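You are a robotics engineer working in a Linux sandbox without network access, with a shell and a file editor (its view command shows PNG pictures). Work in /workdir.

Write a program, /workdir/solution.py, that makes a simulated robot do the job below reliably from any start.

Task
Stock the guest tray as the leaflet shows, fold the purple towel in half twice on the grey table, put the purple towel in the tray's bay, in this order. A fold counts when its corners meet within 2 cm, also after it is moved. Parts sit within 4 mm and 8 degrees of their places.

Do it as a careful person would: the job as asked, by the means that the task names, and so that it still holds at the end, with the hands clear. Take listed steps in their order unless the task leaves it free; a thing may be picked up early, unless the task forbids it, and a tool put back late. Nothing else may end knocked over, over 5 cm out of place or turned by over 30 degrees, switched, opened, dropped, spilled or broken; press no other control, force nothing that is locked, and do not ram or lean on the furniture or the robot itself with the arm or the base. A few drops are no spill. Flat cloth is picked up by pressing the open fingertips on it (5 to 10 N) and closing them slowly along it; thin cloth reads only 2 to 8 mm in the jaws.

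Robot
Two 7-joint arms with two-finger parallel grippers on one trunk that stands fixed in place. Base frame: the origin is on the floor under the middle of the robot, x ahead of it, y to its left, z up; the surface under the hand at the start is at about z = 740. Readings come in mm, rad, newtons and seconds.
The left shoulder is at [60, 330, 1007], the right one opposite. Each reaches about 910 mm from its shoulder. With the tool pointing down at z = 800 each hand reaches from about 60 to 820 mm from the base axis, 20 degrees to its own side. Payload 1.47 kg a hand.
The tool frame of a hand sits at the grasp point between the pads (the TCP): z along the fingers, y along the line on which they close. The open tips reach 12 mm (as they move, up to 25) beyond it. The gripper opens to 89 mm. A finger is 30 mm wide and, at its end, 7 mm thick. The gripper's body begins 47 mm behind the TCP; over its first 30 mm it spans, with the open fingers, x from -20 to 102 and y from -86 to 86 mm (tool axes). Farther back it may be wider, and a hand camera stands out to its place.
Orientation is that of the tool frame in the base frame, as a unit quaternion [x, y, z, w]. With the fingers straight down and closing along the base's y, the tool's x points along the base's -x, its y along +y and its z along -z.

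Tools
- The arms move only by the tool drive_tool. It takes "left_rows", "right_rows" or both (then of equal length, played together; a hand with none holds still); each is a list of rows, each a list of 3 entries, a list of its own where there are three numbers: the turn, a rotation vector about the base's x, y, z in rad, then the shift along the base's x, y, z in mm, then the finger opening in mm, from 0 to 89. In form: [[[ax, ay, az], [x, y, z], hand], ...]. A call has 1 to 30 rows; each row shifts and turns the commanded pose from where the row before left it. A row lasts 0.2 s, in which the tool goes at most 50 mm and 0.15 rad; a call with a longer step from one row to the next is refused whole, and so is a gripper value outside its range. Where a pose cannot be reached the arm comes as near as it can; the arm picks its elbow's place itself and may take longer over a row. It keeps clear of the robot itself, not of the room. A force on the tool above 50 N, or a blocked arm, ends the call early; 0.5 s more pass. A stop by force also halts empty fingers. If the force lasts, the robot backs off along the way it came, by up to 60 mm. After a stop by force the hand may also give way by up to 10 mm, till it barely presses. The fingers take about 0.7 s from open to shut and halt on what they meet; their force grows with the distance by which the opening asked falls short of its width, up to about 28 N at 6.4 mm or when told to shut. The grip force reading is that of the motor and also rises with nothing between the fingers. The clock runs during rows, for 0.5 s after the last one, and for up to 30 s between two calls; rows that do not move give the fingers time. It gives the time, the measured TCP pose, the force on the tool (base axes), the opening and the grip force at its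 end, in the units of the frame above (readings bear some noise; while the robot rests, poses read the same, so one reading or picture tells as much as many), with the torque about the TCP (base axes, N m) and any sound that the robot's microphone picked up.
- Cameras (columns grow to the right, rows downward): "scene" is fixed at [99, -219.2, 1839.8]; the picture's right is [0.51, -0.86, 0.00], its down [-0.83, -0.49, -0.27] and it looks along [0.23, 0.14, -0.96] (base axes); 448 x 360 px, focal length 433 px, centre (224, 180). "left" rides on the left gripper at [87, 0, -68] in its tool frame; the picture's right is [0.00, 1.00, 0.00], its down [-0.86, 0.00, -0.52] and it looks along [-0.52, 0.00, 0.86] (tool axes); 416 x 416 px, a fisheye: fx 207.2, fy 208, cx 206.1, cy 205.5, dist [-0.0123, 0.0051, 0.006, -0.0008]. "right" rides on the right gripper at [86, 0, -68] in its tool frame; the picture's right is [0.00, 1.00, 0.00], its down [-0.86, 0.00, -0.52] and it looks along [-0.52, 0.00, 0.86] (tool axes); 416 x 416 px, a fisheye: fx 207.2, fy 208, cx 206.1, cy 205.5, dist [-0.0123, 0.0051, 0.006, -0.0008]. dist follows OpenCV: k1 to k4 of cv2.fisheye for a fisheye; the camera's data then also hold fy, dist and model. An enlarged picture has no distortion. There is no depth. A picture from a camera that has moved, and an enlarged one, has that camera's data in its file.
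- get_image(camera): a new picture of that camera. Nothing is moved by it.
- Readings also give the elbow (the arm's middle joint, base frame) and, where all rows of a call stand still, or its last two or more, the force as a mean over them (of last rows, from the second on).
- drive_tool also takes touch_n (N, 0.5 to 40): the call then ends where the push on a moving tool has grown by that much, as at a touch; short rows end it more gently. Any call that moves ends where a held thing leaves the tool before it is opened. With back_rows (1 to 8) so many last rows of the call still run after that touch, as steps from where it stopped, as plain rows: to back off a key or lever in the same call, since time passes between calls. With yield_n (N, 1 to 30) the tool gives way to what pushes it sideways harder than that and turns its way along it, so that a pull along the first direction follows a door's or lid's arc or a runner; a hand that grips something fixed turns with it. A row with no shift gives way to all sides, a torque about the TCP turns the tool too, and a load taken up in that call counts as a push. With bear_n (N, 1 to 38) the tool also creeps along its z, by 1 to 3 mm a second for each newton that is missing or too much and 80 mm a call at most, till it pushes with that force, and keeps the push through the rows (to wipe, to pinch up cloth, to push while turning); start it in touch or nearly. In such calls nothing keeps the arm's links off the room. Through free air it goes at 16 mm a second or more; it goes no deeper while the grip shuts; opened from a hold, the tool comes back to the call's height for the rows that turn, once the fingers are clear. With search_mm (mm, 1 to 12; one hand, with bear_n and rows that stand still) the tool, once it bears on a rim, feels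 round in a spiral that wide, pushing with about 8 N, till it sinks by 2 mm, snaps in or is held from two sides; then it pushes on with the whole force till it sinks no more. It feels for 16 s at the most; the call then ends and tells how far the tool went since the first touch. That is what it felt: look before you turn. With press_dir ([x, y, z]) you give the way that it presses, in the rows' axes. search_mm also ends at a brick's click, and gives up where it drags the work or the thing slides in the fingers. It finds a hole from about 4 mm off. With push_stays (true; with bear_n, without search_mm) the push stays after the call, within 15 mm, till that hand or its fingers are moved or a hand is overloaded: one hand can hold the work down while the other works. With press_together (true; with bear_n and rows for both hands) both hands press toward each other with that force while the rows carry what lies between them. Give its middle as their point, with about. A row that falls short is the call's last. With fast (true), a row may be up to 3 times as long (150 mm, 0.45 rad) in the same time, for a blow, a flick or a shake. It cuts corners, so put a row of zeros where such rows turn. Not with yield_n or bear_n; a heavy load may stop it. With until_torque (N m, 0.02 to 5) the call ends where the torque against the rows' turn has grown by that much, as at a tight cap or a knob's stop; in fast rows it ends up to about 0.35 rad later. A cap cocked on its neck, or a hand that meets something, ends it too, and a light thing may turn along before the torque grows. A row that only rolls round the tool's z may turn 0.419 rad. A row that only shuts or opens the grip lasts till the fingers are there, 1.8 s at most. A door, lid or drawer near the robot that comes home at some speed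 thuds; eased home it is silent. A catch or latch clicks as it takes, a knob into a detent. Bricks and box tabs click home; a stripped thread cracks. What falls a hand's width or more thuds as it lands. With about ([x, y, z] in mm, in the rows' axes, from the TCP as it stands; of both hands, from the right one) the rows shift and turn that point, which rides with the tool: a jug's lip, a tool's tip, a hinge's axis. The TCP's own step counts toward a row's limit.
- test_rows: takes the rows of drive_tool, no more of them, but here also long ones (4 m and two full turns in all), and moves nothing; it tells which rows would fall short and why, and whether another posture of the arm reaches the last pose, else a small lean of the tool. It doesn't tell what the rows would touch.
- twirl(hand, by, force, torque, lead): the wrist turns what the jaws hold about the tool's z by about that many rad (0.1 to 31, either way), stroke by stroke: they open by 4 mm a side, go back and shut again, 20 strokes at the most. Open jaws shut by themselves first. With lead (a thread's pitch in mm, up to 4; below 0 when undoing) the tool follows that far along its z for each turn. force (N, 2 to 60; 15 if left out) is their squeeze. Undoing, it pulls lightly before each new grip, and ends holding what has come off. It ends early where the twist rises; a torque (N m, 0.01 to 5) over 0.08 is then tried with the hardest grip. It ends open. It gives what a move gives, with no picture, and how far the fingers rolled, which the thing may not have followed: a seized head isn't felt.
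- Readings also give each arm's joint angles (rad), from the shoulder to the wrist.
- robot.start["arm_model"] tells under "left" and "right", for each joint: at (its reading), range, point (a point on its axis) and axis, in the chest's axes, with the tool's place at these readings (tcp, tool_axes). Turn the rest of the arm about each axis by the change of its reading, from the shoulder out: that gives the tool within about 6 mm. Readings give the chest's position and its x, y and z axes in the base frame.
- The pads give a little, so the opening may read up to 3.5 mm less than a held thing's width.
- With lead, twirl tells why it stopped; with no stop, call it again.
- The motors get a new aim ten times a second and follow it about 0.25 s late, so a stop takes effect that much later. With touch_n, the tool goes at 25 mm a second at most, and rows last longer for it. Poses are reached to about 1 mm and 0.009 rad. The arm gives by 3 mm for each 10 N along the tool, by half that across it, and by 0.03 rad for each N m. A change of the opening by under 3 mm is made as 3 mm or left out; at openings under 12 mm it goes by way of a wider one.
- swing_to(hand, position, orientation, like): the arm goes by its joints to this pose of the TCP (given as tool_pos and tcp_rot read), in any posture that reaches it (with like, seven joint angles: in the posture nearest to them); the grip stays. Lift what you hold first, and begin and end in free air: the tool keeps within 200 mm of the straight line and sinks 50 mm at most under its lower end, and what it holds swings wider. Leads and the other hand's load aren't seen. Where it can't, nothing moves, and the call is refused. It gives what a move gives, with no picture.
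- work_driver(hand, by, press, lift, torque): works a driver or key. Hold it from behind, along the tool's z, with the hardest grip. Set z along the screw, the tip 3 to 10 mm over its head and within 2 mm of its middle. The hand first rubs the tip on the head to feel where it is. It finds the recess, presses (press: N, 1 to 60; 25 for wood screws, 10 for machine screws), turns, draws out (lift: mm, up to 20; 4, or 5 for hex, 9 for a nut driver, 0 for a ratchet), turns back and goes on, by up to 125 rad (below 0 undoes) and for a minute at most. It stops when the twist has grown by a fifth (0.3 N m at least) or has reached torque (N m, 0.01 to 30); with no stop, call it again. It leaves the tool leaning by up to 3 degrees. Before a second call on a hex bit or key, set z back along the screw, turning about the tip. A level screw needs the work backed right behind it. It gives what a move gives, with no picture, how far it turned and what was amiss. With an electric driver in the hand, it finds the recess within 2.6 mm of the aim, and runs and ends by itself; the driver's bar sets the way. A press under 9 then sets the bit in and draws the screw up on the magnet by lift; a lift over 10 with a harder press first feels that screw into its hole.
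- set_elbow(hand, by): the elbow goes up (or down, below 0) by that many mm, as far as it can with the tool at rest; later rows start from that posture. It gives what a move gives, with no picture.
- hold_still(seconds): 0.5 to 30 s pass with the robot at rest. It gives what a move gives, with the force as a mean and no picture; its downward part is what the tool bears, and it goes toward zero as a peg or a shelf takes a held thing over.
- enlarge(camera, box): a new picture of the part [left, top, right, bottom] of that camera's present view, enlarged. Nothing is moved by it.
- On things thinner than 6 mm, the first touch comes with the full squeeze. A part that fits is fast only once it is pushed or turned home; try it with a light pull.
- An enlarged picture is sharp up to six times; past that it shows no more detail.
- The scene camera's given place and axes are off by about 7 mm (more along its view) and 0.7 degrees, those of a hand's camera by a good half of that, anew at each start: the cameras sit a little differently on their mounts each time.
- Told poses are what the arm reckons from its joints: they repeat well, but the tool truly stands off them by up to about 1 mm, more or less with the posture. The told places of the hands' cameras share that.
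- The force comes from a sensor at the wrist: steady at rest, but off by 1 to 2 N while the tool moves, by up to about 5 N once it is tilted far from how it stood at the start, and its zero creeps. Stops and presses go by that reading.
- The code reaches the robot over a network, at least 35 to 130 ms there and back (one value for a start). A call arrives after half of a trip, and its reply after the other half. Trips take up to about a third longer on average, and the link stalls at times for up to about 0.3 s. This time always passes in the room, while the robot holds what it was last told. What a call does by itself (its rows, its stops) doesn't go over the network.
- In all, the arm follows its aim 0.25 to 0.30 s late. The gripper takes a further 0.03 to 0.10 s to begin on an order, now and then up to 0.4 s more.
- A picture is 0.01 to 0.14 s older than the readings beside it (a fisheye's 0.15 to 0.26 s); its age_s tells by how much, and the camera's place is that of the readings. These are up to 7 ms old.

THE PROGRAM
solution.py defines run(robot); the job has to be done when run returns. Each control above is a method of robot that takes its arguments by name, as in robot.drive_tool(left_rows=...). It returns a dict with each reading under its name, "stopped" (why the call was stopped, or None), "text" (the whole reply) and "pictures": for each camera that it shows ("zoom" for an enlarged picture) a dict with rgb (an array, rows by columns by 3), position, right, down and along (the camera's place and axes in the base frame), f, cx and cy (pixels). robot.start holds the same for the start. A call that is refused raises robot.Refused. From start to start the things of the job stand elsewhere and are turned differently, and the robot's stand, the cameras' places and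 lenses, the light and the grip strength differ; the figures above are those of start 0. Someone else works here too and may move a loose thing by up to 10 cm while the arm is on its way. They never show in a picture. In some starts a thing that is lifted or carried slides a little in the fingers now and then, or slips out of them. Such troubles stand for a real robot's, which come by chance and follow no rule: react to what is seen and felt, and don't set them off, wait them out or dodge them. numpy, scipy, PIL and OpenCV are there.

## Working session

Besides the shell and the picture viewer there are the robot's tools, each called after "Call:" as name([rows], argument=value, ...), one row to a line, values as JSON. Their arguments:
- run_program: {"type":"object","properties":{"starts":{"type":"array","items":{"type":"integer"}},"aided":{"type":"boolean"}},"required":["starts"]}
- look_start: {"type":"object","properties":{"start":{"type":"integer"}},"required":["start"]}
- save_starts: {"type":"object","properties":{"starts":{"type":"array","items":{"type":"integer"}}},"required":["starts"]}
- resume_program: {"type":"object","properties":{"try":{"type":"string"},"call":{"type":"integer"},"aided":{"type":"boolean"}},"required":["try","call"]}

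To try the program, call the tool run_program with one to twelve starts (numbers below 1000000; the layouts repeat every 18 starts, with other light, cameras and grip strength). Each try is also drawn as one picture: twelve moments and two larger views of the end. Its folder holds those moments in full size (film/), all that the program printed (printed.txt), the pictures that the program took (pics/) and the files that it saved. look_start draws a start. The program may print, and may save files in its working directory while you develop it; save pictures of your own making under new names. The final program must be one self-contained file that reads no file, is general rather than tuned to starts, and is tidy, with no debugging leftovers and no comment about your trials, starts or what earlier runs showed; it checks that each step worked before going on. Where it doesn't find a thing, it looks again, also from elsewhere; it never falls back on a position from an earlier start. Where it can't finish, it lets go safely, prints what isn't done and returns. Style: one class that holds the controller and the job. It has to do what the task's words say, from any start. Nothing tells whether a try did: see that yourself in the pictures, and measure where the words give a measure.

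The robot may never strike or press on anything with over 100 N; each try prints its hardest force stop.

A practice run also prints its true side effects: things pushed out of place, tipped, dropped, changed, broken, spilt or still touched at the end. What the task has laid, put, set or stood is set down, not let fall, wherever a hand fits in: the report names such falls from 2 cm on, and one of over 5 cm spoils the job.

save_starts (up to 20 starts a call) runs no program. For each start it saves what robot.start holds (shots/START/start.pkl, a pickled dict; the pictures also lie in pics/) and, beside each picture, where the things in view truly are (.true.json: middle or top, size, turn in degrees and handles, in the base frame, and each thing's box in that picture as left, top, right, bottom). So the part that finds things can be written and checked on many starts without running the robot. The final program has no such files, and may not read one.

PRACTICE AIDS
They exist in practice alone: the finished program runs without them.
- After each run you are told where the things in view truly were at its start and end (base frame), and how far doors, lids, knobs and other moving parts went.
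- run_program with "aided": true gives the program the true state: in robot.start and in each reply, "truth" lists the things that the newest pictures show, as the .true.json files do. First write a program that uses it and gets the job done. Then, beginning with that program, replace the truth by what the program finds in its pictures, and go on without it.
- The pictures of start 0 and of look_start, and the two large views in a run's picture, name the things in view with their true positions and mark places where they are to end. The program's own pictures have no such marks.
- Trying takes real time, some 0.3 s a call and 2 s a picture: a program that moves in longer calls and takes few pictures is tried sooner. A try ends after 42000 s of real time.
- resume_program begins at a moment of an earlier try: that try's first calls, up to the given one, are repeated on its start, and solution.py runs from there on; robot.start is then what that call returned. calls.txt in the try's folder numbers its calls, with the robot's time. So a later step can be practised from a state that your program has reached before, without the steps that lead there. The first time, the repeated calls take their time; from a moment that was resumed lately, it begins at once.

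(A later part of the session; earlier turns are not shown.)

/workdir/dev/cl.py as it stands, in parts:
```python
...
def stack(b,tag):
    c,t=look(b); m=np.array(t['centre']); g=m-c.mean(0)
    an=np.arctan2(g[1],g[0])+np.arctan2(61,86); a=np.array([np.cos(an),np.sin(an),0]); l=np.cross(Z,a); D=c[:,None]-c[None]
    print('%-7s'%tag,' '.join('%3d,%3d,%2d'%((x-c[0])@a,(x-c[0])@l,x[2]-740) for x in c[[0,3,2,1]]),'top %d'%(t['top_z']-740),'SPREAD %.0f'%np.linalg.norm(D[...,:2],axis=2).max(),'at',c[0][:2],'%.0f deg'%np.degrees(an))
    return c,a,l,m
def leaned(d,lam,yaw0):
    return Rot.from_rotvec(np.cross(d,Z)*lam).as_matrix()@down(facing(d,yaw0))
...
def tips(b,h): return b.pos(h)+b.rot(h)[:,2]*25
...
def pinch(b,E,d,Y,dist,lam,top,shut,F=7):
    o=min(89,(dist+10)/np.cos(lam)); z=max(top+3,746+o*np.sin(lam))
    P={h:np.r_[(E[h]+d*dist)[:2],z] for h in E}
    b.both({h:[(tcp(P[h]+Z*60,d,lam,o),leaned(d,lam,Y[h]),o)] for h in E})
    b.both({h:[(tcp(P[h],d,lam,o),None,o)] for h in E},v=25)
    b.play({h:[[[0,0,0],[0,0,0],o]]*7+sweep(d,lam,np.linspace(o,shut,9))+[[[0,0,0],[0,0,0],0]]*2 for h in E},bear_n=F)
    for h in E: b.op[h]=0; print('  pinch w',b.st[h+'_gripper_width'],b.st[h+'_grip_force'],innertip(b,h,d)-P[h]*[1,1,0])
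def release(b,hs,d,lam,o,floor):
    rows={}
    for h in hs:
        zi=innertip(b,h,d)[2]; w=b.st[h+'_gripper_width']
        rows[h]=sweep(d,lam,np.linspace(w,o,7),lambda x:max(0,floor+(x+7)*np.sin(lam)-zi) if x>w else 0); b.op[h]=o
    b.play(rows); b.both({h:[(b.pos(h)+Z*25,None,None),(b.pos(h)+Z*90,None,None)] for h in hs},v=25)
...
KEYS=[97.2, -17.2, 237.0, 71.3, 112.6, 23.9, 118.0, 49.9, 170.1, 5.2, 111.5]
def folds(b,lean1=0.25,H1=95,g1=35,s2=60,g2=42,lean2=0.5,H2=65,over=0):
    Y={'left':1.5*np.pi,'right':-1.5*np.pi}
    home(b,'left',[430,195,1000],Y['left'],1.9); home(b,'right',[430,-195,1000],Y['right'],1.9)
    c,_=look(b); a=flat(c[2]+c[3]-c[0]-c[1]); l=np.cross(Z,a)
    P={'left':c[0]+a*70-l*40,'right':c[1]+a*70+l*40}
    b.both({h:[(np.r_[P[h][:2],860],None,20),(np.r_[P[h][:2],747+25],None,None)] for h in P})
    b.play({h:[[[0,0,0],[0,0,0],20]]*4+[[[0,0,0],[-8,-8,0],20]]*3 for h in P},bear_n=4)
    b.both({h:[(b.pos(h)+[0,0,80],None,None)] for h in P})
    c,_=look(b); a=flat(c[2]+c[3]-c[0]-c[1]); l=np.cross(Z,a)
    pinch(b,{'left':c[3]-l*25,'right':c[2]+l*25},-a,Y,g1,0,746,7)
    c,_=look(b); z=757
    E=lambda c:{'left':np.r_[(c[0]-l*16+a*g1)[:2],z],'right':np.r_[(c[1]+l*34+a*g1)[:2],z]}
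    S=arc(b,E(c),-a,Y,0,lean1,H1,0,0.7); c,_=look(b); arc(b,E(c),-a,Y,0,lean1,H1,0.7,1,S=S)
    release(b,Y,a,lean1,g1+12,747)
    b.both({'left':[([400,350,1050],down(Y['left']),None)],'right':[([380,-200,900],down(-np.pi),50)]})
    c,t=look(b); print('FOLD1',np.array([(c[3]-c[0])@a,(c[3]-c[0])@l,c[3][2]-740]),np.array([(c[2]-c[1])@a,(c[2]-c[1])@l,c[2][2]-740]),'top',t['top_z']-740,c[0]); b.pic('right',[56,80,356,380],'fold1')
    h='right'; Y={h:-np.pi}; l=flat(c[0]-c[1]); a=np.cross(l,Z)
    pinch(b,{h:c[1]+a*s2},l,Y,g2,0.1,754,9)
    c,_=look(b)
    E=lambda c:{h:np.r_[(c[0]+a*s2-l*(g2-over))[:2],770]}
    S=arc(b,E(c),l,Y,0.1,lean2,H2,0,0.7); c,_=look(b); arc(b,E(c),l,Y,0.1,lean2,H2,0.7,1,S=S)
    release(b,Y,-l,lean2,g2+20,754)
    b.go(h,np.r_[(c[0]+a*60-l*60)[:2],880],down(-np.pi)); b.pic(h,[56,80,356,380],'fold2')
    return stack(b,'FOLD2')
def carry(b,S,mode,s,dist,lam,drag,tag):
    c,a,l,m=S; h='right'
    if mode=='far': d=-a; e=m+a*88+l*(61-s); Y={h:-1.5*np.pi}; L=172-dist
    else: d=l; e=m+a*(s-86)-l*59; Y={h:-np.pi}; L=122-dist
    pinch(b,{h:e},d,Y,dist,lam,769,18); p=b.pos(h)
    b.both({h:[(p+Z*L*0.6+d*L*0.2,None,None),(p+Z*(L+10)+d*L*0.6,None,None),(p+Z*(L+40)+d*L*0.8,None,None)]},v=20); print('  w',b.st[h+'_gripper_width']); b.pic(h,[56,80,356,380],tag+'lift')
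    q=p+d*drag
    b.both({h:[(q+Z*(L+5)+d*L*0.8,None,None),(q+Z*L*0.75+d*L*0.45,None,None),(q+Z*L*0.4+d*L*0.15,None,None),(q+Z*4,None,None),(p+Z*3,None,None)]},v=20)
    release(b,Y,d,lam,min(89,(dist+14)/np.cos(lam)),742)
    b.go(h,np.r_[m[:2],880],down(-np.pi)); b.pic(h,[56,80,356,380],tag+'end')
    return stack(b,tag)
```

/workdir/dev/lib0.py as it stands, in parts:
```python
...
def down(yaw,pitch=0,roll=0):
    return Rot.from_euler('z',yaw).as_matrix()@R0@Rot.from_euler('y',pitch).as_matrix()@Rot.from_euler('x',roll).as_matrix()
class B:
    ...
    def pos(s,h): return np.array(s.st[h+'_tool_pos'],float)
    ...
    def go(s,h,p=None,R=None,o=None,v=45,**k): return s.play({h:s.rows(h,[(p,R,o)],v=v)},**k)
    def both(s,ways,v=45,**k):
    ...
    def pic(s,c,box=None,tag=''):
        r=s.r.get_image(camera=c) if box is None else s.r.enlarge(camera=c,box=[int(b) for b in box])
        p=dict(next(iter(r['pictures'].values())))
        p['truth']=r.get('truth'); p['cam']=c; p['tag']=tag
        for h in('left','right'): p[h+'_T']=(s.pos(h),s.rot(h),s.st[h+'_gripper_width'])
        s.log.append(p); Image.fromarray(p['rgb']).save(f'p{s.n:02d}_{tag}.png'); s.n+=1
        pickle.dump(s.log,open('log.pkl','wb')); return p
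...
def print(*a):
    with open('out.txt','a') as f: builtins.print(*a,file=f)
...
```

View /workdir/v/a.png

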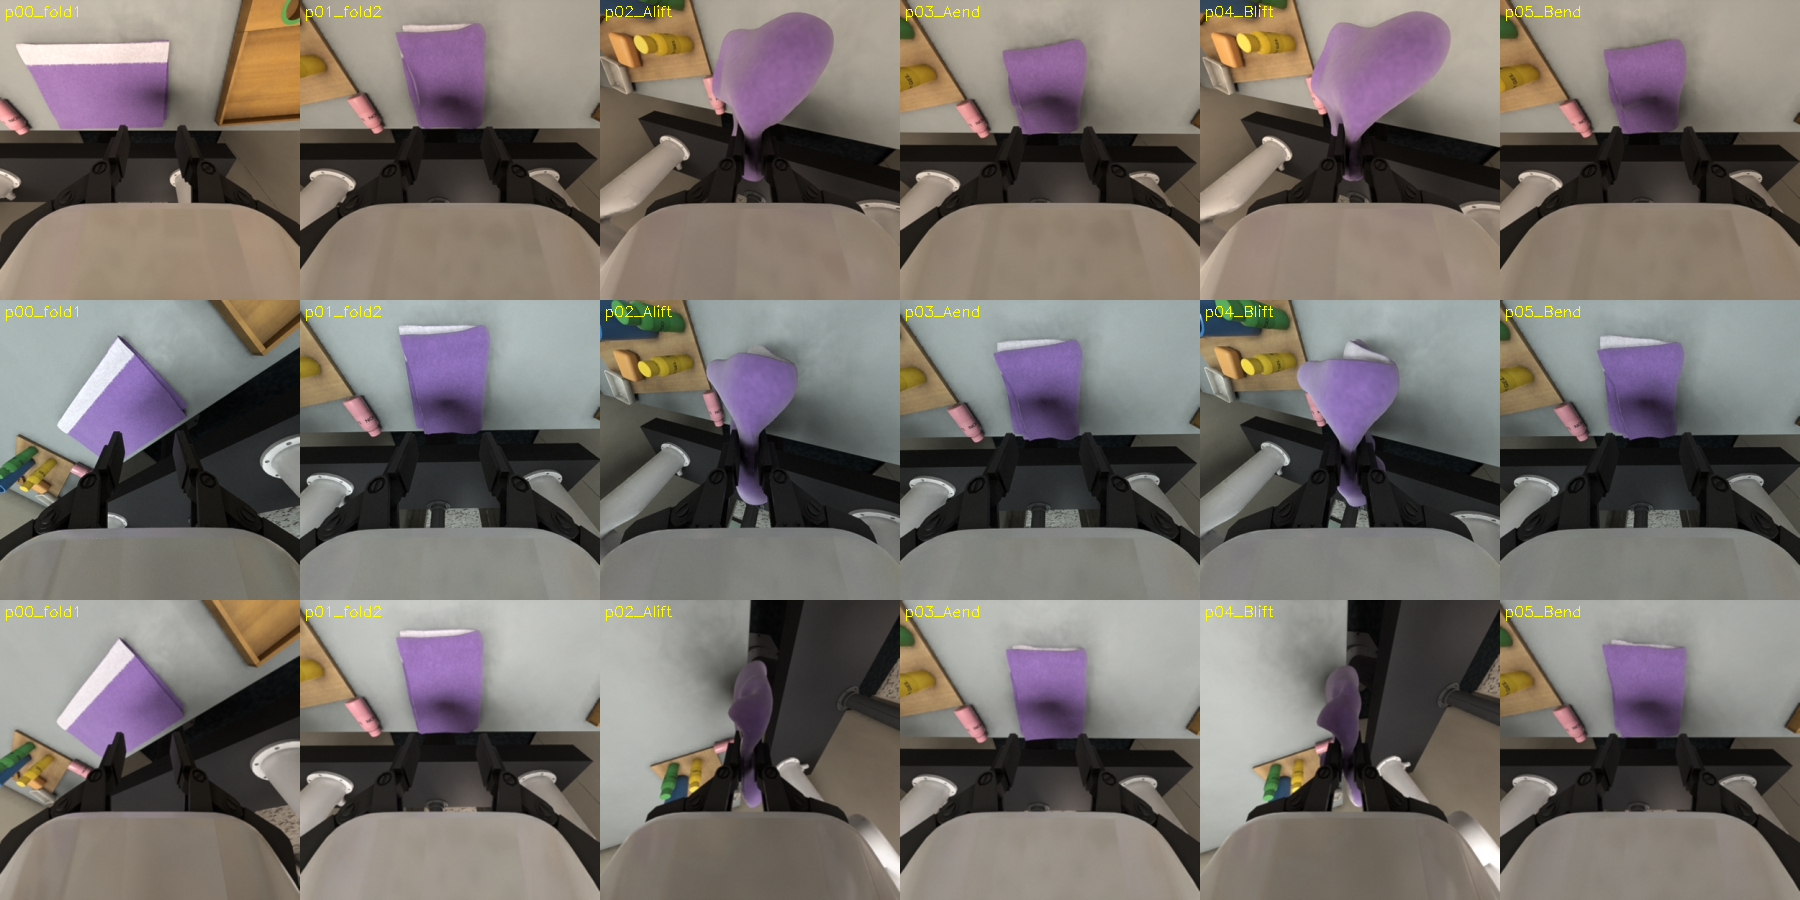

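```bash
cd /workdir/dev; python3 - <<'EOF'
s=open('cl.py').read()
s=s[:s.index('def carry(')]
s=s.replace("def folds(b,lean1=0.25,H1=95,g1=35,s2=60,g2=42,lean2=0.5,H2=65,over=0):","def folds(b,lean1=0.1,H1=95,g1=35,s2=75,g2=48,lean2=0.4,H2=70,over=8,sh=8,ax=0):")
s=s.replace("(c[0]-l*16+a*g1)","(c[0]-l*(25-sh)+a*(g1+8))").replace("(c[1]+l*34+a*g1)","(c[1]+l*(25+sh)+a*(g1+8))")
s=s.replace("(c[0]+a*s2-l*(g2-over))","(c[0]+a*(s2+ax)-l*(g2-over))")
s=s.replace("    b.both({'left':[([400,350,1050]","    print('  q',np.array([b.st[h+'_joint angles'] for h in Y]).round(1).tolist())\n    b.both({h:[(b.pos(h)+[80,0,40],down(Y[h]),None)] for h in Y})\n    b.both({'left':[([450,380,1000]")
s+='''def carry(b,S,s,dist,lam,lam2,drag,tag,dx=0):
    c,a,l,m=S; h='right'; d=l; e=m+a*(s-86)-l*59; Y={h:-np.pi}; L=122-dist; Lb=L+22
    pinch(b,{h:e},d,Y,dist,lam,769,18); p=tips(b,h)
    def W(u,z,ln):
        R=leaned(d,ln,Y[h]); return (p+d*u+Z*z-R[:,2]*25,R,None)
    b.both({h:[W(L*0.2,L*0.6,lam),W(L*0.7,Lb+5,(lam+lam2)/2),W(L*0.9,Lb+35,lam2)]},v=20); print('  w',b.st[h+'_gripper_width']); b.pic(h,[56,80,356,380],tag+'lift')
    p=p+a*dx
    b.both({h:[W(L+drag+10,Lb+30,lam2),W(L+drag+5,Lb+12,lam2),W(0.55*L+drag*0.6,0.72*Lb,lam2),W(0.2*L+drag*0.3,0.35*Lb,(lam+lam2)/2),W(0,3,lam)]},v=20)
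    release(b,Y,d,lam,min(89,(dist+14)/np.cos(lam)),742)
    b.go(h,np.r_[m[:2],880],down(-np.pi)); b.pic(h,[56,80,356,380],tag+'end')
    return stack(b,tag)
'''
open('cl.py','w').write(s)
EOF
cat > e10.py <<'EOF'
def run(robot):
    b=B(robot); k=KEYS.index(round(float(b.st['pictures']['scene']['position'][0]),1)); t0=time.time()
    F=[{},dict(lean1=0),dict(s2=86),dict(s2=60),dict(lean2=0.2),dict(g2=42),dict(g2=56),dict(H2=85),dict(sh=5),dict(sh=0),dict(ax=5)][k]
    C=[(55,50,0.3,0.3,15),(55,58,0.25,0.25,15),(55,68,0.2,0.2,15),(55,58,0.25,0.7,15),(40,58,0.25,0.25,15),(40,58,0.25,0.7,15),(70,58,0.25,0.25,15),(70,58,0.25,0.7,15),(86,58,0.25,0.5,15),(55,58,0.25,0.5,35),(25,58,0.25,0.5,15)][k]
    print(F,C)
    S=folds(b,**F)
    for tag in 'ABC': S=carry(b,S,*C,tag,dx=45*(tag=='A'))
    print('t',int(time.time()-t0))
EOF
cat lib0.py cl.py e10.py > ../solution.py
cat > ../show.sh <<'EOF'
N=$(ls /workdir/runs | tail -1 | cut -c1-3); for d in $(ls -d /workdir/runs/${N}_start* | sort -t t -k3 -n); do echo "== ${d##*start}"; sed 's/  pinch w \([0-9.]*\).*/\1/; s/^  w //; s/array//g' $d/out.txt | grep -v -E "tip err \[\(\[[ .,01-]*\]\)(, \(\[[ .,01-]*\]\))?\]" | awk '{ if (length($0)<6) printf "%s ",$0; else print }'; done
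EOF
```

```text
(no output)
```

Call:
run_program(starts=[17,35,53,71,89,107,125,143,161,179,197], aided=true)

```text
start 17: the program ran to its end; ended at 109 s after 65 calls; force stops 0; side effects: none; picture: runs/017_start17/film.png
truly, at the start (base frame, mm): bamboo guest tray middle [460.0, -461.0, 752.0], turned 6.0 degrees; white soap dish middle [328.0, 403.0, 758.0], turned 161.0 degrees; bamboo soap rack middle [476.0, 386.0, 753.0], turned 23.0 degrees; orange guest soap middle [392.0, 319.0, 762.0], turned 168.0 degrees; blue tooth mug middle [471.0, 238.0, 790.0], turned -79.0 degrees; green guest bottle middle [473.0, 168.0, 790.0], turned -174.0 degrees; pink guest bottle middle [319.0, 116.0, 754.0], turned 102.0 degrees; yellow guest bottle middle [413.0, 167.0, 790.0], turned 47.0 degrees; purple towel middle [490.0, -85.0, 743.0], its own corners [[314.0, 37.0, 743.0], [318.0, -211.0, 743.0], [660.0, -202.0, 744.0], [661.0, 38.0, 748.0]], 100% lying open; grey table top [695.0, -70.0, 740.0], turned -90.0 degrees; tray's bay top [406.0, -466.0, 747.0], turned 6.0 degrees; toiletries board middle [416.0, 288.0, 744.0], turned -79.0 degrees; guest tray leaflet middle [760.0, -120.0, 873.0], turned -90.0 degrees
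truly, at the end (base frame, mm): bamboo guest tray middle [460.0, -461.0, 752.0], turned 6.0 degrees; white soap dish middle [328.0, 403.0, 758.0], turned 161.0 degrees; bamboo soap rack middle [476.0, 386.0, 753.0], turned 23.0 degrees; orange guest soap middle [392.0, 319.0, 762.0], turned 168.0 degrees; blue tooth mug middle [471.0, 238.0, 790.0], turned -79.0 degrees; green guest bottle middle [473.0, 168.0, 790.0], turned -174.0 degrees; pink guest bottle middle [319.0, 116.0, 754.0], turned 102.0 degrees; yellow guest bottle middle [413.0, 167.0, 790.0], turned 47.0 degrees; purple towel middle [408.0, -13.0, 758.0], its own corners [[330.0, 38.0, 743.0], [338.0, 27.0, 766.0], [337.0, 43.0, 754.0], [337.0, 40.0, 748.0]], 22% lying open; grey table top [695.0, -70.0, 740.0], turned -90.0 degrees; tray's bay top [406.0, -466.0, 747.0], turned 6.0 degrees; toiletries board middle [416.0, 288.0, 744.0], turned -79.0 degrees; guest tray leaflet middle [760.0, -120.0, 873.0], turned -90.0 degrees

start 35: the program ran to its end; ended at 112 s after 65 calls; force stops 0; side effects: none; picture: runs/017_start35/film.png
truly, at the start (base frame, mm): bamboo guest tray middle [460.0, -461.0, 752.0], turned 6.0 degrees; white soap dish middle [328.0, 403.0, 758.0], turned 161.0 degrees; bamboo soap rack middle [476.0, 386.0, 753.0], turned 23.0 degrees; orange guest soap middle [392.0, 319.0, 762.0], turned 168.0 degrees; blue tooth mug middle [471.0, 238.0, 790.0], turned -79.0 degrees; green guest bottle middle [473.0, 168.0, 790.0], turned -174.0 degrees; pink guest bottle middle [319.0, 116.0, 754.0], turned 102.0 degrees; yellow guest bottle middle [413.0, 167.0, 790.0], turned 47.0 degrees; purple towel middle [490.0, -85.0, 743.0], its own corners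 [[314.0, 37.0, 743.0], [318.0, -211.0, 743.0], [660.0, -202.0, 744.0], [661.0, 38.0, 748.0]], 100% lying open; grey table top [695.0, -70.0, 740.0], turned -90.0 degrees; tray's bay top [406.0, -466.0, 747.0], turned 6.0 degrees; toiletries board middle [416.0, 288.0, 744.0], turned -79.0 degrees; guest tray leaflet middle [760.0, -120.0, 873.0], turned -90.0 degrees
truly, at the end (base frame, mm): bamboo guest tray middle [460.0, -461.0, 752.0], turned 6.0 degrees; white soap dish middle [328.0, 403.0, 758.0], turned 161.0 degrees; bamboo soap rack middle [476.0, 386.0, 753.0], turned 23.0 degrees; orange guest soap middle [392.0, 319.0, 762.0], turned 168.0 degrees; blue tooth mug middle [471.0, 238.0, 790.0], turned -79.0 degrees; green guest bottle middle [473.0, 168.0, 790.0], turned -174.0 degrees; pink guest bottle middle [319.0, 116.0, 754.0], turned 102.0 degrees; yellow guest bottle middle [413.0, 167.0, 790.0], turned 47.0 degrees; purple towel middle [408.0, -6.0, 754.0], its own corners [[319.0, 17.0, 743.0], [330.0, 25.0, 777.0], [325.0, 41.0, 764.0], [326.0, 40.0, 758.0]], 25% lying open; grey table top [695.0, -70.0, 740.0], turned -90.0 degrees; tray's bay top [406.0, -466.0, 747.0], turned 6.0 degrees; toiletries board middle [416.0, 288.0, 744.0], turned -79.0 degrees; guest tray leaflet middle [760.0, -120.0, 873.0], turned -90.0 degrees

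start 53: the program ran to its end; ended at 103 s after 65 calls; force stops 0; side effects: none; picture: runs/017_start53/film.png
truly, at the start (base frame, mm): bamboo guest tray middle [460.0, -461.0, 752.0], turned 6.0 degrees; white soap dish middle [328.0, 403.0, 758.0], turned 161.0 degrees; bamboo soap rack middle [476.0, 386.0, 753.0], turned 23.0 degrees; orange guest soap middle [392.0, 319.0, 762.0], turned 168.0 degrees; blue tooth mug middle [471.0, 238.0, 790.0], turned -79.0 degrees; green guest bottle middle [473.0, 168.0, 790.0], turned -174.0 degrees; pink guest bottle middle [319.0, 116.0, 754.0], turned 102.0 degrees; yellow guest bottle middle [413.0, 167.0, 790.0], turned 47.0 degrees; purple towel middle [490.0, -85.0, 743.0], its own corners [[314.0, 37.0, 743.0], [318.0, -211.0, 743.0], [660.0, -202.0, 744.0], [661.0, 38.0, 748.0]], 100% lying open; grey table top [695.0, -70.0, 740.0], turned -90.0 degrees; tray's bay top [406.0, -466.0, 747.0], turned 6.0 degrees; toiletries board middle [416.0, 288.0, 744.0], turned -79.0 degrees
truly, at the end (base frame, mm): bamboo guest tray middle [460.0, -461.0, 752.0], turned 6.0 degrees; white soap dish middle [328.0, 403.0, 758.0], turned 161.0 degrees; bamboo soap rack middle [476.0, 386.0, 753.0], turned 23.0 degrees; orange guest soap middle [392.0, 319.0, 762.0], turned 168.0 degrees; blue tooth mug middle [471.0, 238.0, 790.0], turned -79.0 degrees; green guest bottle middle [473.0, 168.0, 790.0], turned -174.0 degrees; pink guest bottle middle [319.0, 116.0, 754.0], turned 102.0 degrees; yellow guest bottle middle [413.0, 167.0, 790.0], turned 47.0 degrees; purple towel middle [417.0, -8.0, 756.0], its own corners [[339.0, 7.0, 743.0], [334.0, 15.0, 774.0], [328.0, 30.0, 754.0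], [335.0, 35.0, 744.0]], 25% lying open; grey table top [695.0, -70.0, 740.0], turned -90.0 degrees; tray's bay top [406.0, -466.0, 747.0], turned 6.0 degrees; toiletries board middle [416.0, 288.0, 744.0], turned -79.0 degrees; guest tray leaflet middle [760.0, -120.0, 873.0], turned -90.0 degrees

start 71: the program ran to its end; ended at 105 s after 65 calls; force stops 0; side effects: none; picture: runs/017_start71/film.png
truly, at the start (base frame, mm): bamboo guest tray middle [460.0, -461.0, 752.0], turned 6.0 degrees; white soap dish middle [328.0, 403.0, 758.0], turned 161.0 degrees; bamboo soap rack middle [476.0, 386.0, 753.0], turned 23.0 degrees; orange guest soap middle [392.0, 319.0, 762.0], turned 168.0 degrees; blue tooth mug middle [471.0, 238.0, 790.0], turned -79.0 degrees; green guest bottle middle [473.0, 168.0, 790.0], turned -174.0 degrees; pink guest bottle middle [319.0, 116.0, 754.0], turned 102.0 degrees; yellow guest bottle middle [413.0, 167.0, 790.0], turned 47.0 degrees; purple towel middle [490.0, -85.0, 743.0], its own corners [[314.0, 37.0, 743.0], [318.0, -211.0, 743.0], [660.0, -202.0, 744.0], [661.0, 38.0, 748.0]], 100% lying open; grey table top [695.0, -70.0, 740.0], turned -90.0 degrees; tray's bay top [406.0, -466.0, 747.0], turned 6.0 degrees; toiletries board middle [416.0, 288.0, 744.0], turned -79.0 degrees; guest tray leaflet middle [760.0, -120.0, 873.0], turned -90.0 degrees
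truly, at the end (base frame, mm): bamboo guest tray middle [460.0, -461.0, 752.0], turned 6.0 degrees; white soap dish middle [328.0, 403.0, 758.0], turned 161.0 degrees; bamboo soap rack middle [476.0, 386.0, 753.0], turned 23.0 degrees; orange guest soap middle [392.0, 319.0, 762.0], turned 168.0 degrees; blue tooth mug middle [471.0, 238.0, 790.0], turned -79.0 degrees; green guest bottle middle [473.0, 168.0, 790.0], turned -174.0 degrees; pink guest bottle middle [319.0, 116.0, 754.0], turned 102.0 degrees; yellow guest bottle middle [413.0, 167.0, 790.0], turned 47.0 degrees; purple towel middle [412.0, -8.0, 756.0], its own corners [[323.0, 30.0, 743.0], [324.0, 10.0, 769.0], [319.0, 29.0, 753.0], [325.0, 34.0, 748.0]], 24% lying open; grey table top [695.0, -70.0, 740.0], turned -90.0 degrees; tray's bay top [406.0, -466.0, 747.0], turned 6.0 degrees; toiletries board middle [416.0, 288.0, 744.0], turned -79.0 degrees; guest tray leaflet middle [760.0, -120.0, 873.0], turned -90.0 degrees

start 89: the program ran to its end; ended at 101 s after 65 calls; force stops 0; side effects: none; picture: runs/017_start89/film.png
truly, at the start (base frame, mm): bamboo guest tray middle [461.0, -461.0, 752.0], turned 6.0 degrees; white soap dish middle [327.0, 403.0, 758.0], turned 161.0 degrees; bamboo soap rack middle [476.0, 386.0, 753.0], turned 23.0 degrees; orange guest soap middle [392.0, 319.0, 762.0], turned 168.0 degrees; blue tooth mug middle [471.0, 238.0, 790.0], turned -79.0 degrees; green guest bottle middle [473.0, 168.0, 790.0], turned -174.0 degrees; pink guest bottle middle [319.0, 117.0, 754.0], turned 102.0 degrees; yellow guest bottle middle [413.0, 167.0, 790.0], turned 47.0 degrees; purple towel middle [490.0, -85.0, 743.0], its own corners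 [[314.0, 37.0, 743.0], [319.0, -211.0, 743.0], [660.0, -202.0, 744.0], [661.0, 38.0, 748.0]], 100% lying open; grey table top [695.0, -70.0, 740.0], turned -90.0 degrees; tray's bay top [406.0, -466.0, 747.0], turned 6.0 degrees; toiletries board middle [416.0, 288.0, 744.0], turned -79.0 degrees; guest tray leaflet middle [760.0, -120.0, 873.0], turned -90.0 degrees
truly, at the end (base frame, mm): bamboo guest tray middle [461.0, -461.0, 752.0], turned 6.0 degrees; white soap dish middle [327.0, 403.0, 758.0], turned 161.0 degrees; bamboo soap rack middle [476.0, 386.0, 753.0], turned 23.0 degrees; orange guest soap middle [392.0, 319.0, 762.0], turned 168.0 degrees; blue tooth mug middle [471.0, 238.0, 790.0], turned -79.0 degrees; green guest bottle middle [473.0, 168.0, 790.0], turned -174.0 degrees; pink guest bottle middle [319.0, 117.0, 754.0], turned 102.0 degrees; yellow guest bottle middle [413.0, 167.0, 790.0], turned 47.0 degrees; purple towel middle [390.0, -3.0, 760.0], its own corners [[306.0, 25.0, 743.0], [312.0, 16.0, 766.0], [307.0, 30.0, 754.0], [306.0, 29.0, 748.0]], 21% lying open; grey table top [695.0, -70.0, 740.0], turned -90.0 degrees; tray's bay top [406.0, -466.0, 747.0], turned 6.0 degrees; toiletries board middle [416.0, 288.0, 744.0], turned -79.0 degrees; guest tray leaflet middle [760.0, -120.0, 873.0], turned -90.0 degrees

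start 107: the program ran to its end; ended at 105 s after 65 calls; force stops 0; side effects: none; picture: runs/017_start107/film.png
truly, at the start (base frame, mm): bamboo guest tray middle [461.0, -461.0, 752.0], turned 6.0 degrees; white soap dish middle [327.0, 403.0, 758.0], turned 161.0 degrees; bamboo soap rack middle [476.0, 386.0, 753.0], turned 23.0 degrees; orange guest soap middle [392.0, 319.0, 762.0], turned 168.0 degrees; blue tooth mug middle [471.0, 238.0, 790.0], turned -79.0 degrees; green guest bottle middle [473.0, 168.0, 790.0], turned -174.0 degrees; pink guest bottle middle [319.0, 117.0, 754.0], turned 102.0 degrees; yellow guest bottle middle [413.0, 167.0, 790.0], turned 47.0 degrees; purple towel middle [490.0, -85.0, 743.0], its own corners [[314.0, 37.0, 743.0], [319.0, -211.0, 743.0], [660.0, -202.0, 744.0], [661.0, 38.0, 748.0]], 100% lying open; grey table top [695.0, -70.0, 740.0], turned -90.0 degrees; tray's bay top [406.0, -466.0, 747.0], turned 6.0 degrees; toiletries board middle [416.0, 288.0, 744.0], turned -79.0 degrees; guest tray leaflet middle [760.0, -120.0, 873.0], turned -90.0 degrees
truly, at the end (base frame, mm): bamboo guest tray middle [461.0, -461.0, 752.0], turned 6.0 degrees; white soap dish middle [327.0, 403.0, 758.0], turned 161.0 degrees; bamboo soap rack middle [476.0, 386.0, 753.0], turned 23.0 degrees; orange guest soap middle [392.0, 319.0, 762.0], turned 168.0 degrees; blue tooth mug middle [471.0, 238.0, 790.0], turned -79.0 degrees; green guest bottle middle [473.0, 168.0, 790.0], turned -174.0 degrees; pink guest bottle middle [319.0, 117.0, 754.0], turned 102.0 degrees; yellow guest bottle middle [413.0, 167.0, 790.0], turned 47.0 degrees; purple towel middle [394.0, 13.0, 760.0], its own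 corners [[298.0, 52.0, 743.0], [321.0, 17.0, 766.0], [311.0, 28.0, 754.0], [318.0, 32.0, 749.0]], 22% lying open; grey table top [695.0, -70.0, 740.0], turned -90.0 degrees; tray's bay top [406.0, -466.0, 747.0], turned 6.0 degrees; toiletries board middle [416.0, 288.0, 744.0], turned -79.0 degrees; guest tray leaflet middle [760.0, -120.0, 873.0], turned -90.0 degrees

start 125: the program ran to its end; ended at 105 s after 65 calls; force stops 0; side effects: none; picture: runs/017_start125/film.png
truly, at the start (base frame, mm): bamboo guest tray middle [460.0, -461.0, 752.0], turned 6.0 degrees; white soap dish middle [328.0, 403.0, 758.0], turned 161.0 degrees; bamboo soap rack middle [476.0, 386.0, 753.0], turned 23.0 degrees; orange guest soap middle [392.0, 319.0, 762.0], turned 168.0 degrees; blue tooth mug middle [471.0, 238.0, 790.0], turned -79.0 degrees; green guest bottle middle [473.0, 168.0, 790.0], turned -174.0 degrees; pink guest bottle middle [319.0, 116.0, 754.0], turned 102.0 degrees; yellow guest bottle middle [413.0, 167.0, 790.0], turned 47.0 degrees; purple towel middle [490.0, -85.0, 743.0], its own corners [[314.0, 37.0, 743.0], [318.0, -211.0, 743.0], [660.0, -202.0, 744.0], [661.0, 38.0, 748.0]], 100% lying open; grey table top [695.0, -70.0, 740.0], turned -90.0 degrees; tray's bay top [406.0, -466.0, 747.0], turned 6.0 degrees; toiletries board middle [416.0, 288.0, 744.0], turned -79.0 degrees; guest tray leaflet middle [760.0, -120.0, 873.0], turned -90.0 degrees
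truly, at the end (base frame, mm): bamboo guest tray middle [460.0, -461.0, 752.0], turned 6.0 degrees; white soap dish middle [328.0, 403.0, 758.0], turned 161.0 degrees; bamboo soap rack middle [476.0, 386.0, 753.0], turned 23.0 degrees; orange guest soap middle [392.0, 319.0, 762.0], turned 168.0 degrees; blue tooth mug middle [471.0, 238.0, 790.0], turned -79.0 degrees; green guest bottle middle [473.0, 168.0, 790.0], turned -174.0 degrees; pink guest bottle middle [319.0, 116.0, 754.0], turned 102.0 degrees; yellow guest bottle middle [413.0, 167.0, 790.0], turned 47.0 degrees; purple towel middle [424.0, -16.0, 756.0], its own corners [[359.0, 23.0, 743.0], [343.0, 28.0, 772.0], [339.0, 47.0, 760.0], [349.0, 49.0, 756.0]], 25% lying open; grey table top [695.0, -70.0, 740.0], turned -90.0 degrees; tray's bay top [406.0, -466.0, 747.0], turned 6.0 degrees; toiletries board middle [416.0, 288.0, 744.0], turned -79.0 degrees; guest tray leaflet middle [760.0, -120.0, 873.0], turned -90.0 degrees

start 143: the program ran to its end; ended at 113 s after 65 calls; force stops 0; side effects: none; picture: runs/017_start143/film.png
truly, at the start (base frame, mm): bamboo guest tray middle [460.0, -461.0, 752.0], turned 6.0 degrees; white soap dish middle [328.0, 403.0, 758.0], turned 161.0 degrees; bamboo soap rack middle [476.0, 386.0, 753.0], turned 23.0 degrees; orange guest soap middle [392.0, 319.0, 762.0], turned 168.0 degrees; blue tooth mug middle [471.0, 238.0, 790.0], turned -79.0 degrees; green guest bottle middle [473.0, 168.0, 790.0], turned -174.0 degrees; pink guest bottle middle [319.0, 116.0, 754.0], turned 102.0 degrees; yellow guest bottle middle [413.0, 167.0, 790.0], turned 47.0 degrees; purple towel middle [490.0, -85.0, 743.0], its own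 corners [[314.0, 37.0, 743.0], [318.0, -211.0, 743.0], [660.0, -202.0, 744.0], [661.0, 38.0, 748.0]], 100% lying open; grey table top [695.0, -70.0, 740.0], turned -90.0 degrees; tray's bay top [406.0, -466.0, 747.0], turned 6.0 degrees; toiletries board middle [416.0, 288.0, 744.0], turned -79.0 degrees; guest tray leaflet middle [760.0, -120.0, 873.0], turned -90.0 degrees
truly, at the end (base frame, mm): bamboo guest tray middle [460.0, -461.0, 752.0], turned 6.0 degrees; white soap dish middle [328.0, 403.0, 758.0], turned 161.0 degrees; bamboo soap rack middle [476.0, 386.0, 753.0], turned 23.0 degrees; orange guest soap middle [392.0, 319.0, 762.0], turned 168.0 degrees; blue tooth mug middle [471.0, 238.0, 790.0], turned -79.0 degrees; green guest bottle middle [473.0, 168.0, 790.0], turned -174.0 degrees; pink guest bottle middle [319.0, 116.0, 754.0], turned 102.0 degrees; yellow guest bottle middle [413.0, 167.0, 790.0], turned 47.0 degrees; purple towel middle [419.0, -20.0, 755.0], its own corners [[336.0, 2.0, 743.0], [336.0, 14.0, 774.0], [333.0, 33.0, 757.0], [338.0, 29.0, 743.0]], 25% lying open; grey table top [695.0, -70.0, 740.0], turned -90.0 degrees; tray's bay top [406.0, -466.0, 747.0], turned 6.0 degrees; toiletries board middle [416.0, 288.0, 744.0], turned -79.0 degrees; guest tray leaflet middle [760.0, -120.0, 873.0], turned -90.0 degrees

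start 161: the program ran to its end; ended at 112 s after 65 calls; force stops 0; side effects: none; picture: runs/017_start161/film.png
truly, at the start (base frame, mm): bamboo guest tray middle [460.0, -461.0, 752.0], turned 6.0 degrees; white soap dish middle [328.0, 403.0, 758.0], turned 161.0 degrees; bamboo soap rack middle [476.0, 386.0, 753.0], turned 23.0 degrees; orange guest soap middle [392.0, 319.0, 762.0], turned 168.0 degrees; blue tooth mug middle [471.0, 238.0, 790.0], turned -79.0 degrees; green guest bottle middle [473.0, 168.0, 790.0], turned -174.0 degrees; pink guest bottle middle [319.0, 116.0, 754.0], turned 102.0 degrees; yellow guest bottle middle [413.0, 167.0, 790.0], turned 47.0 degrees; purple towel middle [490.0, -85.0, 743.0], its own corners [[314.0, 37.0, 743.0], [318.0, -211.0, 743.0], [660.0, -202.0, 744.0], [661.0, 38.0, 748.0]], 100% lying open; grey table top [695.0, -70.0, 740.0], turned -90.0 degrees; tray's bay top [406.0, -466.0, 747.0], turned 6.0 degrees; toiletries board middle [416.0, 288.0, 744.0], turned -79.0 degrees; guest tray leaflet middle [760.0, -120.0, 873.0], turned -90.0 degrees
truly, at the end (base frame, mm): bamboo guest tray middle [460.0, -461.0, 752.0], turned 6.0 degrees; white soap dish middle [328.0, 403.0, 758.0], turned 161.0 degrees; bamboo soap rack middle [476.0, 386.0, 753.0], turned 23.0 degrees; orange guest soap middle [392.0, 319.0, 762.0], turned 168.0 degrees; blue tooth mug middle [471.0, 238.0, 790.0], turned -79.0 degrees; green guest bottle middle [473.0, 168.0, 790.0], turned -174.0 degrees; pink guest bottle middle [319.0, 116.0, 754.0], turned 102.0 degrees; yellow guest bottle middle [413.0, 167.0, 790.0], turned 47.0 degrees; purple towel middle [423.0, -6.0, 756.0], its own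 corners [[346.0, 21.0, 743.0], [341.0, 40.0, 777.0], [347.0, 58.0, 750.0], [348.0, 50.0, 749.0]], 26% lying open; grey table top [695.0, -70.0, 740.0], turned -90.0 degrees; tray's bay top [406.0, -466.0, 747.0], turned 6.0 degrees; toiletries board middle [416.0, 288.0, 744.0], turned -79.0 degrees; guest tray leaflet middle [760.0, -120.0, 873.0], turned -90.0 degrees

start 179: the program ran to its end; ended at 104 s after 65 calls; force stops 0; side effects: none; picture: runs/017_start179/film.png
truly, at the start (base frame, mm): bamboo guest tray middle [460.0, -461.0, 752.0], turned 6.0 degrees; white soap dish middle [328.0, 403.0, 758.0], turned 161.0 degrees; bamboo soap rack middle [476.0, 386.0, 753.0], turned 23.0 degrees; orange guest soap middle [392.0, 319.0, 762.0], turned 168.0 degrees; blue tooth mug middle [471.0, 238.0, 790.0], turned -79.0 degrees; green guest bottle middle [473.0, 168.0, 790.0], turned -174.0 degrees; pink guest bottle middle [319.0, 116.0, 754.0], turned 102.0 degrees; yellow guest bottle middle [413.0, 167.0, 790.0], turned 47.0 degrees; purple towel middle [490.0, -85.0, 743.0], its own corners [[314.0, 37.0, 743.0], [318.0, -211.0, 743.0], [660.0, -202.0, 744.0], [661.0, 38.0, 748.0]], 100% lying open; grey table top [695.0, -70.0, 740.0], turned -90.0 degrees; tray's bay top [406.0, -466.0, 747.0], turned 6.0 degrees; toiletries board middle [416.0, 288.0, 744.0], turned -79.0 degrees; guest tray leaflet middle [760.0, -120.0, 873.0], turned -90.0 degrees
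truly, at the end (base frame, mm): bamboo guest tray middle [460.0, -461.0, 752.0], turned 6.0 degrees; white soap dish middle [328.0, 403.0, 758.0], turned 161.0 degrees; bamboo soap rack middle [476.0, 386.0, 753.0], turned 23.0 degrees; orange guest soap middle [392.0, 319.0, 762.0], turned 168.0 degrees; blue tooth mug middle [471.0, 238.0, 790.0], turned -79.0 degrees; green guest bottle middle [473.0, 168.0, 790.0], turned -174.0 degrees; pink guest bottle middle [319.0, 116.0, 754.0], turned 102.0 degrees; yellow guest bottle middle [413.0, 167.0, 790.0], turned 47.0 degrees; purple towel middle [402.0, 7.0, 759.0], its own corners [[325.0, 79.0, 743.0], [326.0, 17.0, 765.0], [320.0, 33.0, 749.0], [331.0, 13.0, 748.0]], 23% lying open; grey table top [695.0, -70.0, 740.0], turned -90.0 degrees; tray's bay top [406.0, -466.0, 747.0], turned 6.0 degrees; toiletries board middle [416.0, 288.0, 744.0], turned -79.0 degrees; guest tray leaflet middle [760.0, -120.0, 873.0], turned -90.0 degrees

start 197: the program ran to its end; ended at 114 s after 65 calls; force stops 0; side effects: none; picture: runs/017_start197/film.png
truly, at the start (base frame, mm): bamboo guest tray middle [460.0, -461.0, 752.0], turned 6.0 degrees; white soap dish middle [328.0, 403.0, 758.0], turned 161.0 degrees; bamboo soap rack middle [476.0, 386.0, 753.0], turned 23.0 degrees; orange guest soap middle [392.0, 319.0, 762.0], turned 168.0 degrees; blue tooth mug middle [471.0, 238.0, 790.0], turned -79.0 degrees; green guest bottle middle [473.0, 168.0, 790.0], turned -174.0 degrees; pink guest bottle middle [319.0, 116.0, 754.0], turned 102.0 degrees; yellow guest bottle middle [413.0, 167.0, 790.0], turned 47.0 degrees; purple towel middle [490.0, -85.0, 743.0], its own corners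 [[314.0, 37.0, 743.0], [318.0, -211.0, 743.0], [660.0, -202.0, 744.0], [661.0, 38.0, 748.0]], 100% lying open; grey table top [695.0, -70.0, 740.0], turned -90.0 degrees; tray's bay top [406.0, -466.0, 747.0], turned 6.0 degrees; toiletries board middle [416.0, 288.0, 744.0], turned -79.0 degrees; guest tray leaflet middle [760.0, -120.0, 873.0], turned -90.0 degrees
truly, at the end (base frame, mm): bamboo guest tray middle [460.0, -461.0, 752.0], turned 6.0 degrees; white soap dish middle [328.0, 403.0, 758.0], turned 161.0 degrees; bamboo soap rack middle [476.0, 386.0, 753.0], turned 23.0 degrees; orange guest soap middle [392.0, 319.0, 762.0], turned 168.0 degrees; blue tooth mug middle [471.0, 238.0, 790.0], turned -79.0 degrees; green guest bottle middle [473.0, 168.0, 790.0], turned -174.0 degrees; pink guest bottle middle [319.0, 116.0, 754.0], turned 102.0 degrees; yellow guest bottle middle [413.0, 167.0, 790.0], turned 47.0 degrees; purple towel middle [380.0, 4.0, 763.0], its own corners [[307.0, 25.0, 743.0], [315.0, 16.0, 764.0], [308.0, 32.0, 753.0], [308.0, 29.0, 748.0]], 18% lying open; grey table top [695.0, -70.0, 740.0], turned -90.0 degrees; tray's bay top [406.0, -466.0, 747.0], turned 6.0 degrees; toiletries board middle [416.0, 288.0, 744.0], turned -79.0 degrees; guest tray leaflet middle [760.0, -120.0, 873.0], turned -90.0 degrees
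```

```bash
cd /workdir; bash show.sh
```

```text
== 17
{} (55, 50, 0.3, 0.3, 15)
4.8 7.3   q [[0.8, -0.1, 0.1, 2.4, -0.1, 0.7, 2.6], [0.5, -0.6, 0.0, 2.9, -0.1, 0.7, 2.1]]
FOLD1 [ 1.  7. 13.] [-7. 10. 15.] top 15.0 [292.  12. 743.]
12.9 FOLD2     0,  0, 3   0,  6, 8  -1, 10,14  -1, -2,28 top 35 SPREAD 13 at [291.   9.] 4 deg
16.5 16.0 A         0,  0, 3  15,  8, 8  13, 10,14  14, -5,26 top 41 SPREAD 18 at [320.  22.] 4 deg
16.8 16.0 B         0,  0, 3   9,  5, 8   8,  6,14   8, -9,25 top 54 SPREAD 16 at [327.  33.] 1 deg
15.1 14.0 C         0,  0, 3   7,  1, 8   7,  4,14   7,-11,26 top 59 SPREAD 16 at [330.  38.] 1 deg
t 1070
== 35
{'lean1': 0} (55, 58, 0.25, 0.25, 15)
4.9 7.2   q [[0.8, -0.0, 0.2, 2.4, 0.0, 0.8, 2.5], [0.5, -0.5, -0.0, 2.8, -0.0, 0.8, 2.0]]
FOLD1 [ 3.  7. 12.] [-5. 11. 16.] top 16.0 [290.  12. 743.]
9.5 FOLD2     0,  0, 3   2,  6, 7   0,  8,13  -1, -2,26 top 37 SPREAD 12 at [290.   9.] 3 deg
18.7 18.4 A         0,  0, 3  10, 24,15  11, 27,21  11, 11,36 top 39 SPREAD 30 at [325.   0.] 9 deg
18.0 18.0 B         0,  0, 3  13, 21,16  11, 23,22  13,  6,37 top 41 SPREAD 26 at [321.   8.] 11 deg
18.7 18.7 C         0,  0, 3  11, 21,18  10, 22,24  12,  5,37 top 37 SPREAD 25 at [319.  17.] 11 deg
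t 1108
== 53
{'s2': 86} (55, 68, 0.2, 0.2, 15)
4.4 4.8   q [[0.8, -0.1, 0.1, 2.4, -0.1, 0.7, 2.7], [0.5, -0.6, 0.0, 2.9, -0.1, 0.7, 2.1]]
FOLD1 [ 0.  7. 13.] [-5.  9. 16.] top 16.0 [294.  12. 743.]
10.0 FOLD2     0,  0, 3   0,  7, 8   1,  8,14   0, -3,26 top 38 SPREAD 13 at [293.   8.] 3 deg
18.4 17.2 A         0,  0, 7  -3,  0,17  -9, -3,22  -7,-19,32 top 35 SPREAD 21 at [343.  34.] 5 deg
18.0 17.6 B         0,  0, 3   4, 21,17  -5, 16,24  -1,  1,34 top 36 SPREAD 22 at [339.  14.] 11 deg
18.4 18.0 C         0,  0, 3   3, 28, 4  -4, 25,14  -2,  9,34 top 38 SPREAD 28 at [339.   7.] 16 deg
t 1069
== 71
{'s2': 60} (55, 58, 0.25, 0.7, 15)
4.8 7.5   q [[0.8, -0.1, 0.1, 2.4, -0.1, 0.7, 2.6], [0.5, -0.6, -0.0, 2.9, -0.1, 0.7, 2.1]]
FOLD1 [ 3.  7. 13.] [-5.  9. 15.] top 15.0 [292.  12. 743.]
8.8 FOLD2     0,  0, 3   2,  6, 7  -2,  7,12  -1, -6,28 top 36 SPREAD 14 at [291.  10.] 3 deg
17.5 16.5 A         0,  0, 4   5,  5, 8  -2,  4,12  -1,-12,28 top 37 SPREAD 19 at [329.  16.] 10 deg
15.2 14.5 B         0,  0, 3   2,  4, 8  -4,  2,13  -4,-16,27 top 37 SPREAD 22 at [328.  25.] 11 deg
14.8 14.0 C         0,  0, 3   2,  3, 8  -4,  0,13  -4,-19,29 top 39 SPREAD 24 at [323.  30.] 15 deg
t 1078
== 89
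{'lean2': 0.2} (40, 58, 0.25, 0.25, 15)
4.3 4.7   q [[0.8, -0.1, 0.1, 2.4, -0.1, 0.7, 2.6], [0.5, -0.6, -0.0, 2.9, -0.1, 0.7, 2.1]]
FOLD1 [ 1.  6. 13.] [-2.  9. 18.] top 18.0 [295.  13. 743.]
11.3 FOLD2     0,  0, 3   0,  5, 9   0,  8,14  -2, -4,28 top 36 SPREAD 14 at [294.  10.] 3 deg
18.3 17.9 A         0,  0, 3   2,  6, 7   1,  6,14   0, -7,27 top 40 SPREAD 14 at [326.  11.] 13 deg
17.2 17.2 B         0,  0, 3   1,  3, 8   3,  6,14   4, -8,26 top 50 SPREAD 15 at [310.  16.] 17 deg
14.8 14.8 C         0,  0, 3   1,  3, 8   2,  4,14   3,-10,26 top 59 SPREAD 15 at [306.  25.] 17 deg
t 1051
== 107
{'g2': 42} (40, 58, 0.25, 0.7, 15)
4.8 7.2   q [[0.8, -0.1, 0.1, 2.4, -0.1, 0.7, 2.6], [0.5, -0.6, -0.0, 2.9, -0.1, 0.7, 2.1]]
FOLD1 [ 5.  9. 11.] [-5. 12. 15.] top 15.0 [292.  12. 743.]
8.4 FOLD2     0,  0, 3   4,  7, 6  -2,  9,11  -2,  0,27 top 37 SPREAD 11 at [292.   7.] 4 deg
15.6 14.1 A         0,  0, 3   2, -2, 9  -8, -4,13  -6,-19,26 top 46 SPREAD 20 at [332.  33.] 8 deg
15.9 15.6 B         0,  0, 3   9,-26, 9   0,-24,14   5,-38,25 top 55 SPREAD 39 at [310.  52.] 15 deg
17.1 15.9 C         0,  0, 3  10,-26, 9   2,-27,14   8,-41,26 top 60 SPREAD 42 at [298.  52.] 22 deg
t 1064
== 125
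{'g2': 56} (70, 58, 0.25, 0.25, 15)
4.3 6.8   q [[0.8, -0.1, 0.1, 2.4, -0.1, 0.7, 2.6], [0.5, -0.6, -0.0, 2.9, -0.1, 0.7, 2.1]]
FOLD1 [ 3.  9. 12.] [-8. 12. 15.] top 15.0 [292.  12. 743.]
8.6 FOLD2     0,  0, 3   3,  8, 7  -1,  9,13   0, -2,26 top 41 SPREAD 11 at [291.   7.] 3 deg
14.4 13.3 A         0,  0, 3 -12, -7, 7 -21, -7,11 -15,-21,27 top 41 SPREAD 26 at [358.  40.] -2 deg
14.0 14.0 B         0,  0, 3  -3, 24,17 -11, 24,21  -6,  7,34 top 37 SPREAD 27 at [351.  17.] 1 deg
14.0 13.7 C         0,  0, 3  -9, 26,16 -19, 24,20 -15,  5,32 top 43 SPREAD 31 at [359.  23.] 1 deg
t 1094
== 143
{'H2': 85} (70, 58, 0.25, 0.7, 15)
4.3 6.8   q [[0.8, -0.1, 0.1, 2.4, -0.1, 0.7, 2.6], [0.5, -0.6, 0.0, 2.9, -0.1, 0.7, 2.1]]
FOLD1 [ 1.  7. 13.] [-5.  9. 15.] top 15.0 [293.  12. 743.]
7.9 FOLD2     0,  0, 3   0,  7, 8  -1, 10,14  -1, -3,26 top 38 SPREAD 14 at [292.   7.] 4 deg
14.4 13.1 A         0,  0, 3   4, 16,17   0, 16,32  -1, -1,40 top 40 SPREAD 19 at [340.  10.] 4 deg
13.7 13.1 B         0,  0, 3   3, 27, 3   0, 30,15   0, 12,34 top 39 SPREAD 30 at [339.   2.] 7 deg
13.1 12.8 C         0,  0, 3   6, 26, 3   2, 31,17   2, 11,34 top 39 SPREAD 31 at [336.   2.] 10 deg
t 1124
== 161
{'sh': 5} (86, 58, 0.25, 0.5, 15)
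6.5 6.8   q [[0.8, -0.0, 0.1, 2.4, -0.1, 0.7, 2.6], [0.5, -0.6, 0.0, 2.9, -0.1, 0.7, 2.1]]
FOLD1 [ 1.  2. 14.] [ 0.  5. 17.] top 17.0 [295.  13. 743.]
8.8 FOLD2     0,  0, 3   1,  1, 9   4, 16,10   0,  0,27 top 35 SPREAD 18 at [294.  10.] 3 deg
15.1 14.3 A         0,  0, 3   0,  4, 8  -1, 16, 8  -8,  0,29 top 39 SPREAD 18 at [345.  22.] 1 deg
15.1 14.3 B         0,  0, 3   0,  6, 7  -1, 17, 8  -4,  1,28 top 38 SPREAD 17 at [344.  31.] 1 deg
16.1 14.8 C         0,  0, 3   3, 28, 9   3, 36,10  -3, 19,37 top 38 SPREAD 37 at [346.  21.] 3 deg
t 1126
== 179
{'sh': 0} (55, 58, 0.25, 0.5, 35)
4.8 5.2   q [[0.9, -0.0, 0.1, 2.4, -0.1, 0.7, 2.7], [0.5, -0.6, -0.0, 2.9, -0.1, 0.7, 2.0]]
FOLD1 [-0. -4. 14.] [ 1. -0. 15.] top 15.0 [294.  13. 743.]
10.4 FOLD2     0,  0, 3   0, -3, 9   4, 18, 8  -1,  0,28 top 36 SPREAD 23 at [293.  11.] 3 deg
12.8 12.4 A         0,  0, 3   3,-30, 9   4,-12,11   3,-27,27 top 40 SPREAD 31 at [327.  42.] 9 deg
14.8 14.4 B         0,  0, 3   2,-51, 8   2,-29,10   0,-46,24 top 48 SPREAD 52 at [313.  55.] 17 deg
18.4 17.6 C         0,  0, 3 -11,-65, 8 -16,-43, 9 -14,-60,25 top 51 SPREAD 66 at [325.  79.] 15 deg
t 1060
== 197
{'ax': 5} (25, 58, 0.25, 0.5, 15)
6.0 6.8   q [[0.9, -0.1, 0.1, 2.4, -0.1, 0.7, 2.6], [0.5, -0.6, 0.0, 2.9, -0.1, 0.7, 2.1]]
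FOLD1 [ 3.  6. 13.] [-6.  9. 15.] top 15.0 [293.  12. 743.]
8.5 FOLD2     0,  0, 3   2,  6, 8   4, 12,12   3, -1,26 top 37 SPREAD 14 at [293.   7.] 3 deg
19.2 18.5 A         0,  0, 3   3,  6, 7   6, 11,12   6, -4,25 top 36 SPREAD 15 at [327.  14.] 11 deg
16.5 16.0 B         0,  0, 3   3,  5, 7   4,  7,13   6, -7,24 top 55 SPREAD 15 at [315.  19.] 16 deg
12.8 12.0 C         0,  0, 3   2,  3, 8   3,  6,13   4,-11,24 top 63 SPREAD 17 at [307.  25.] 18 deg
t 1106
```

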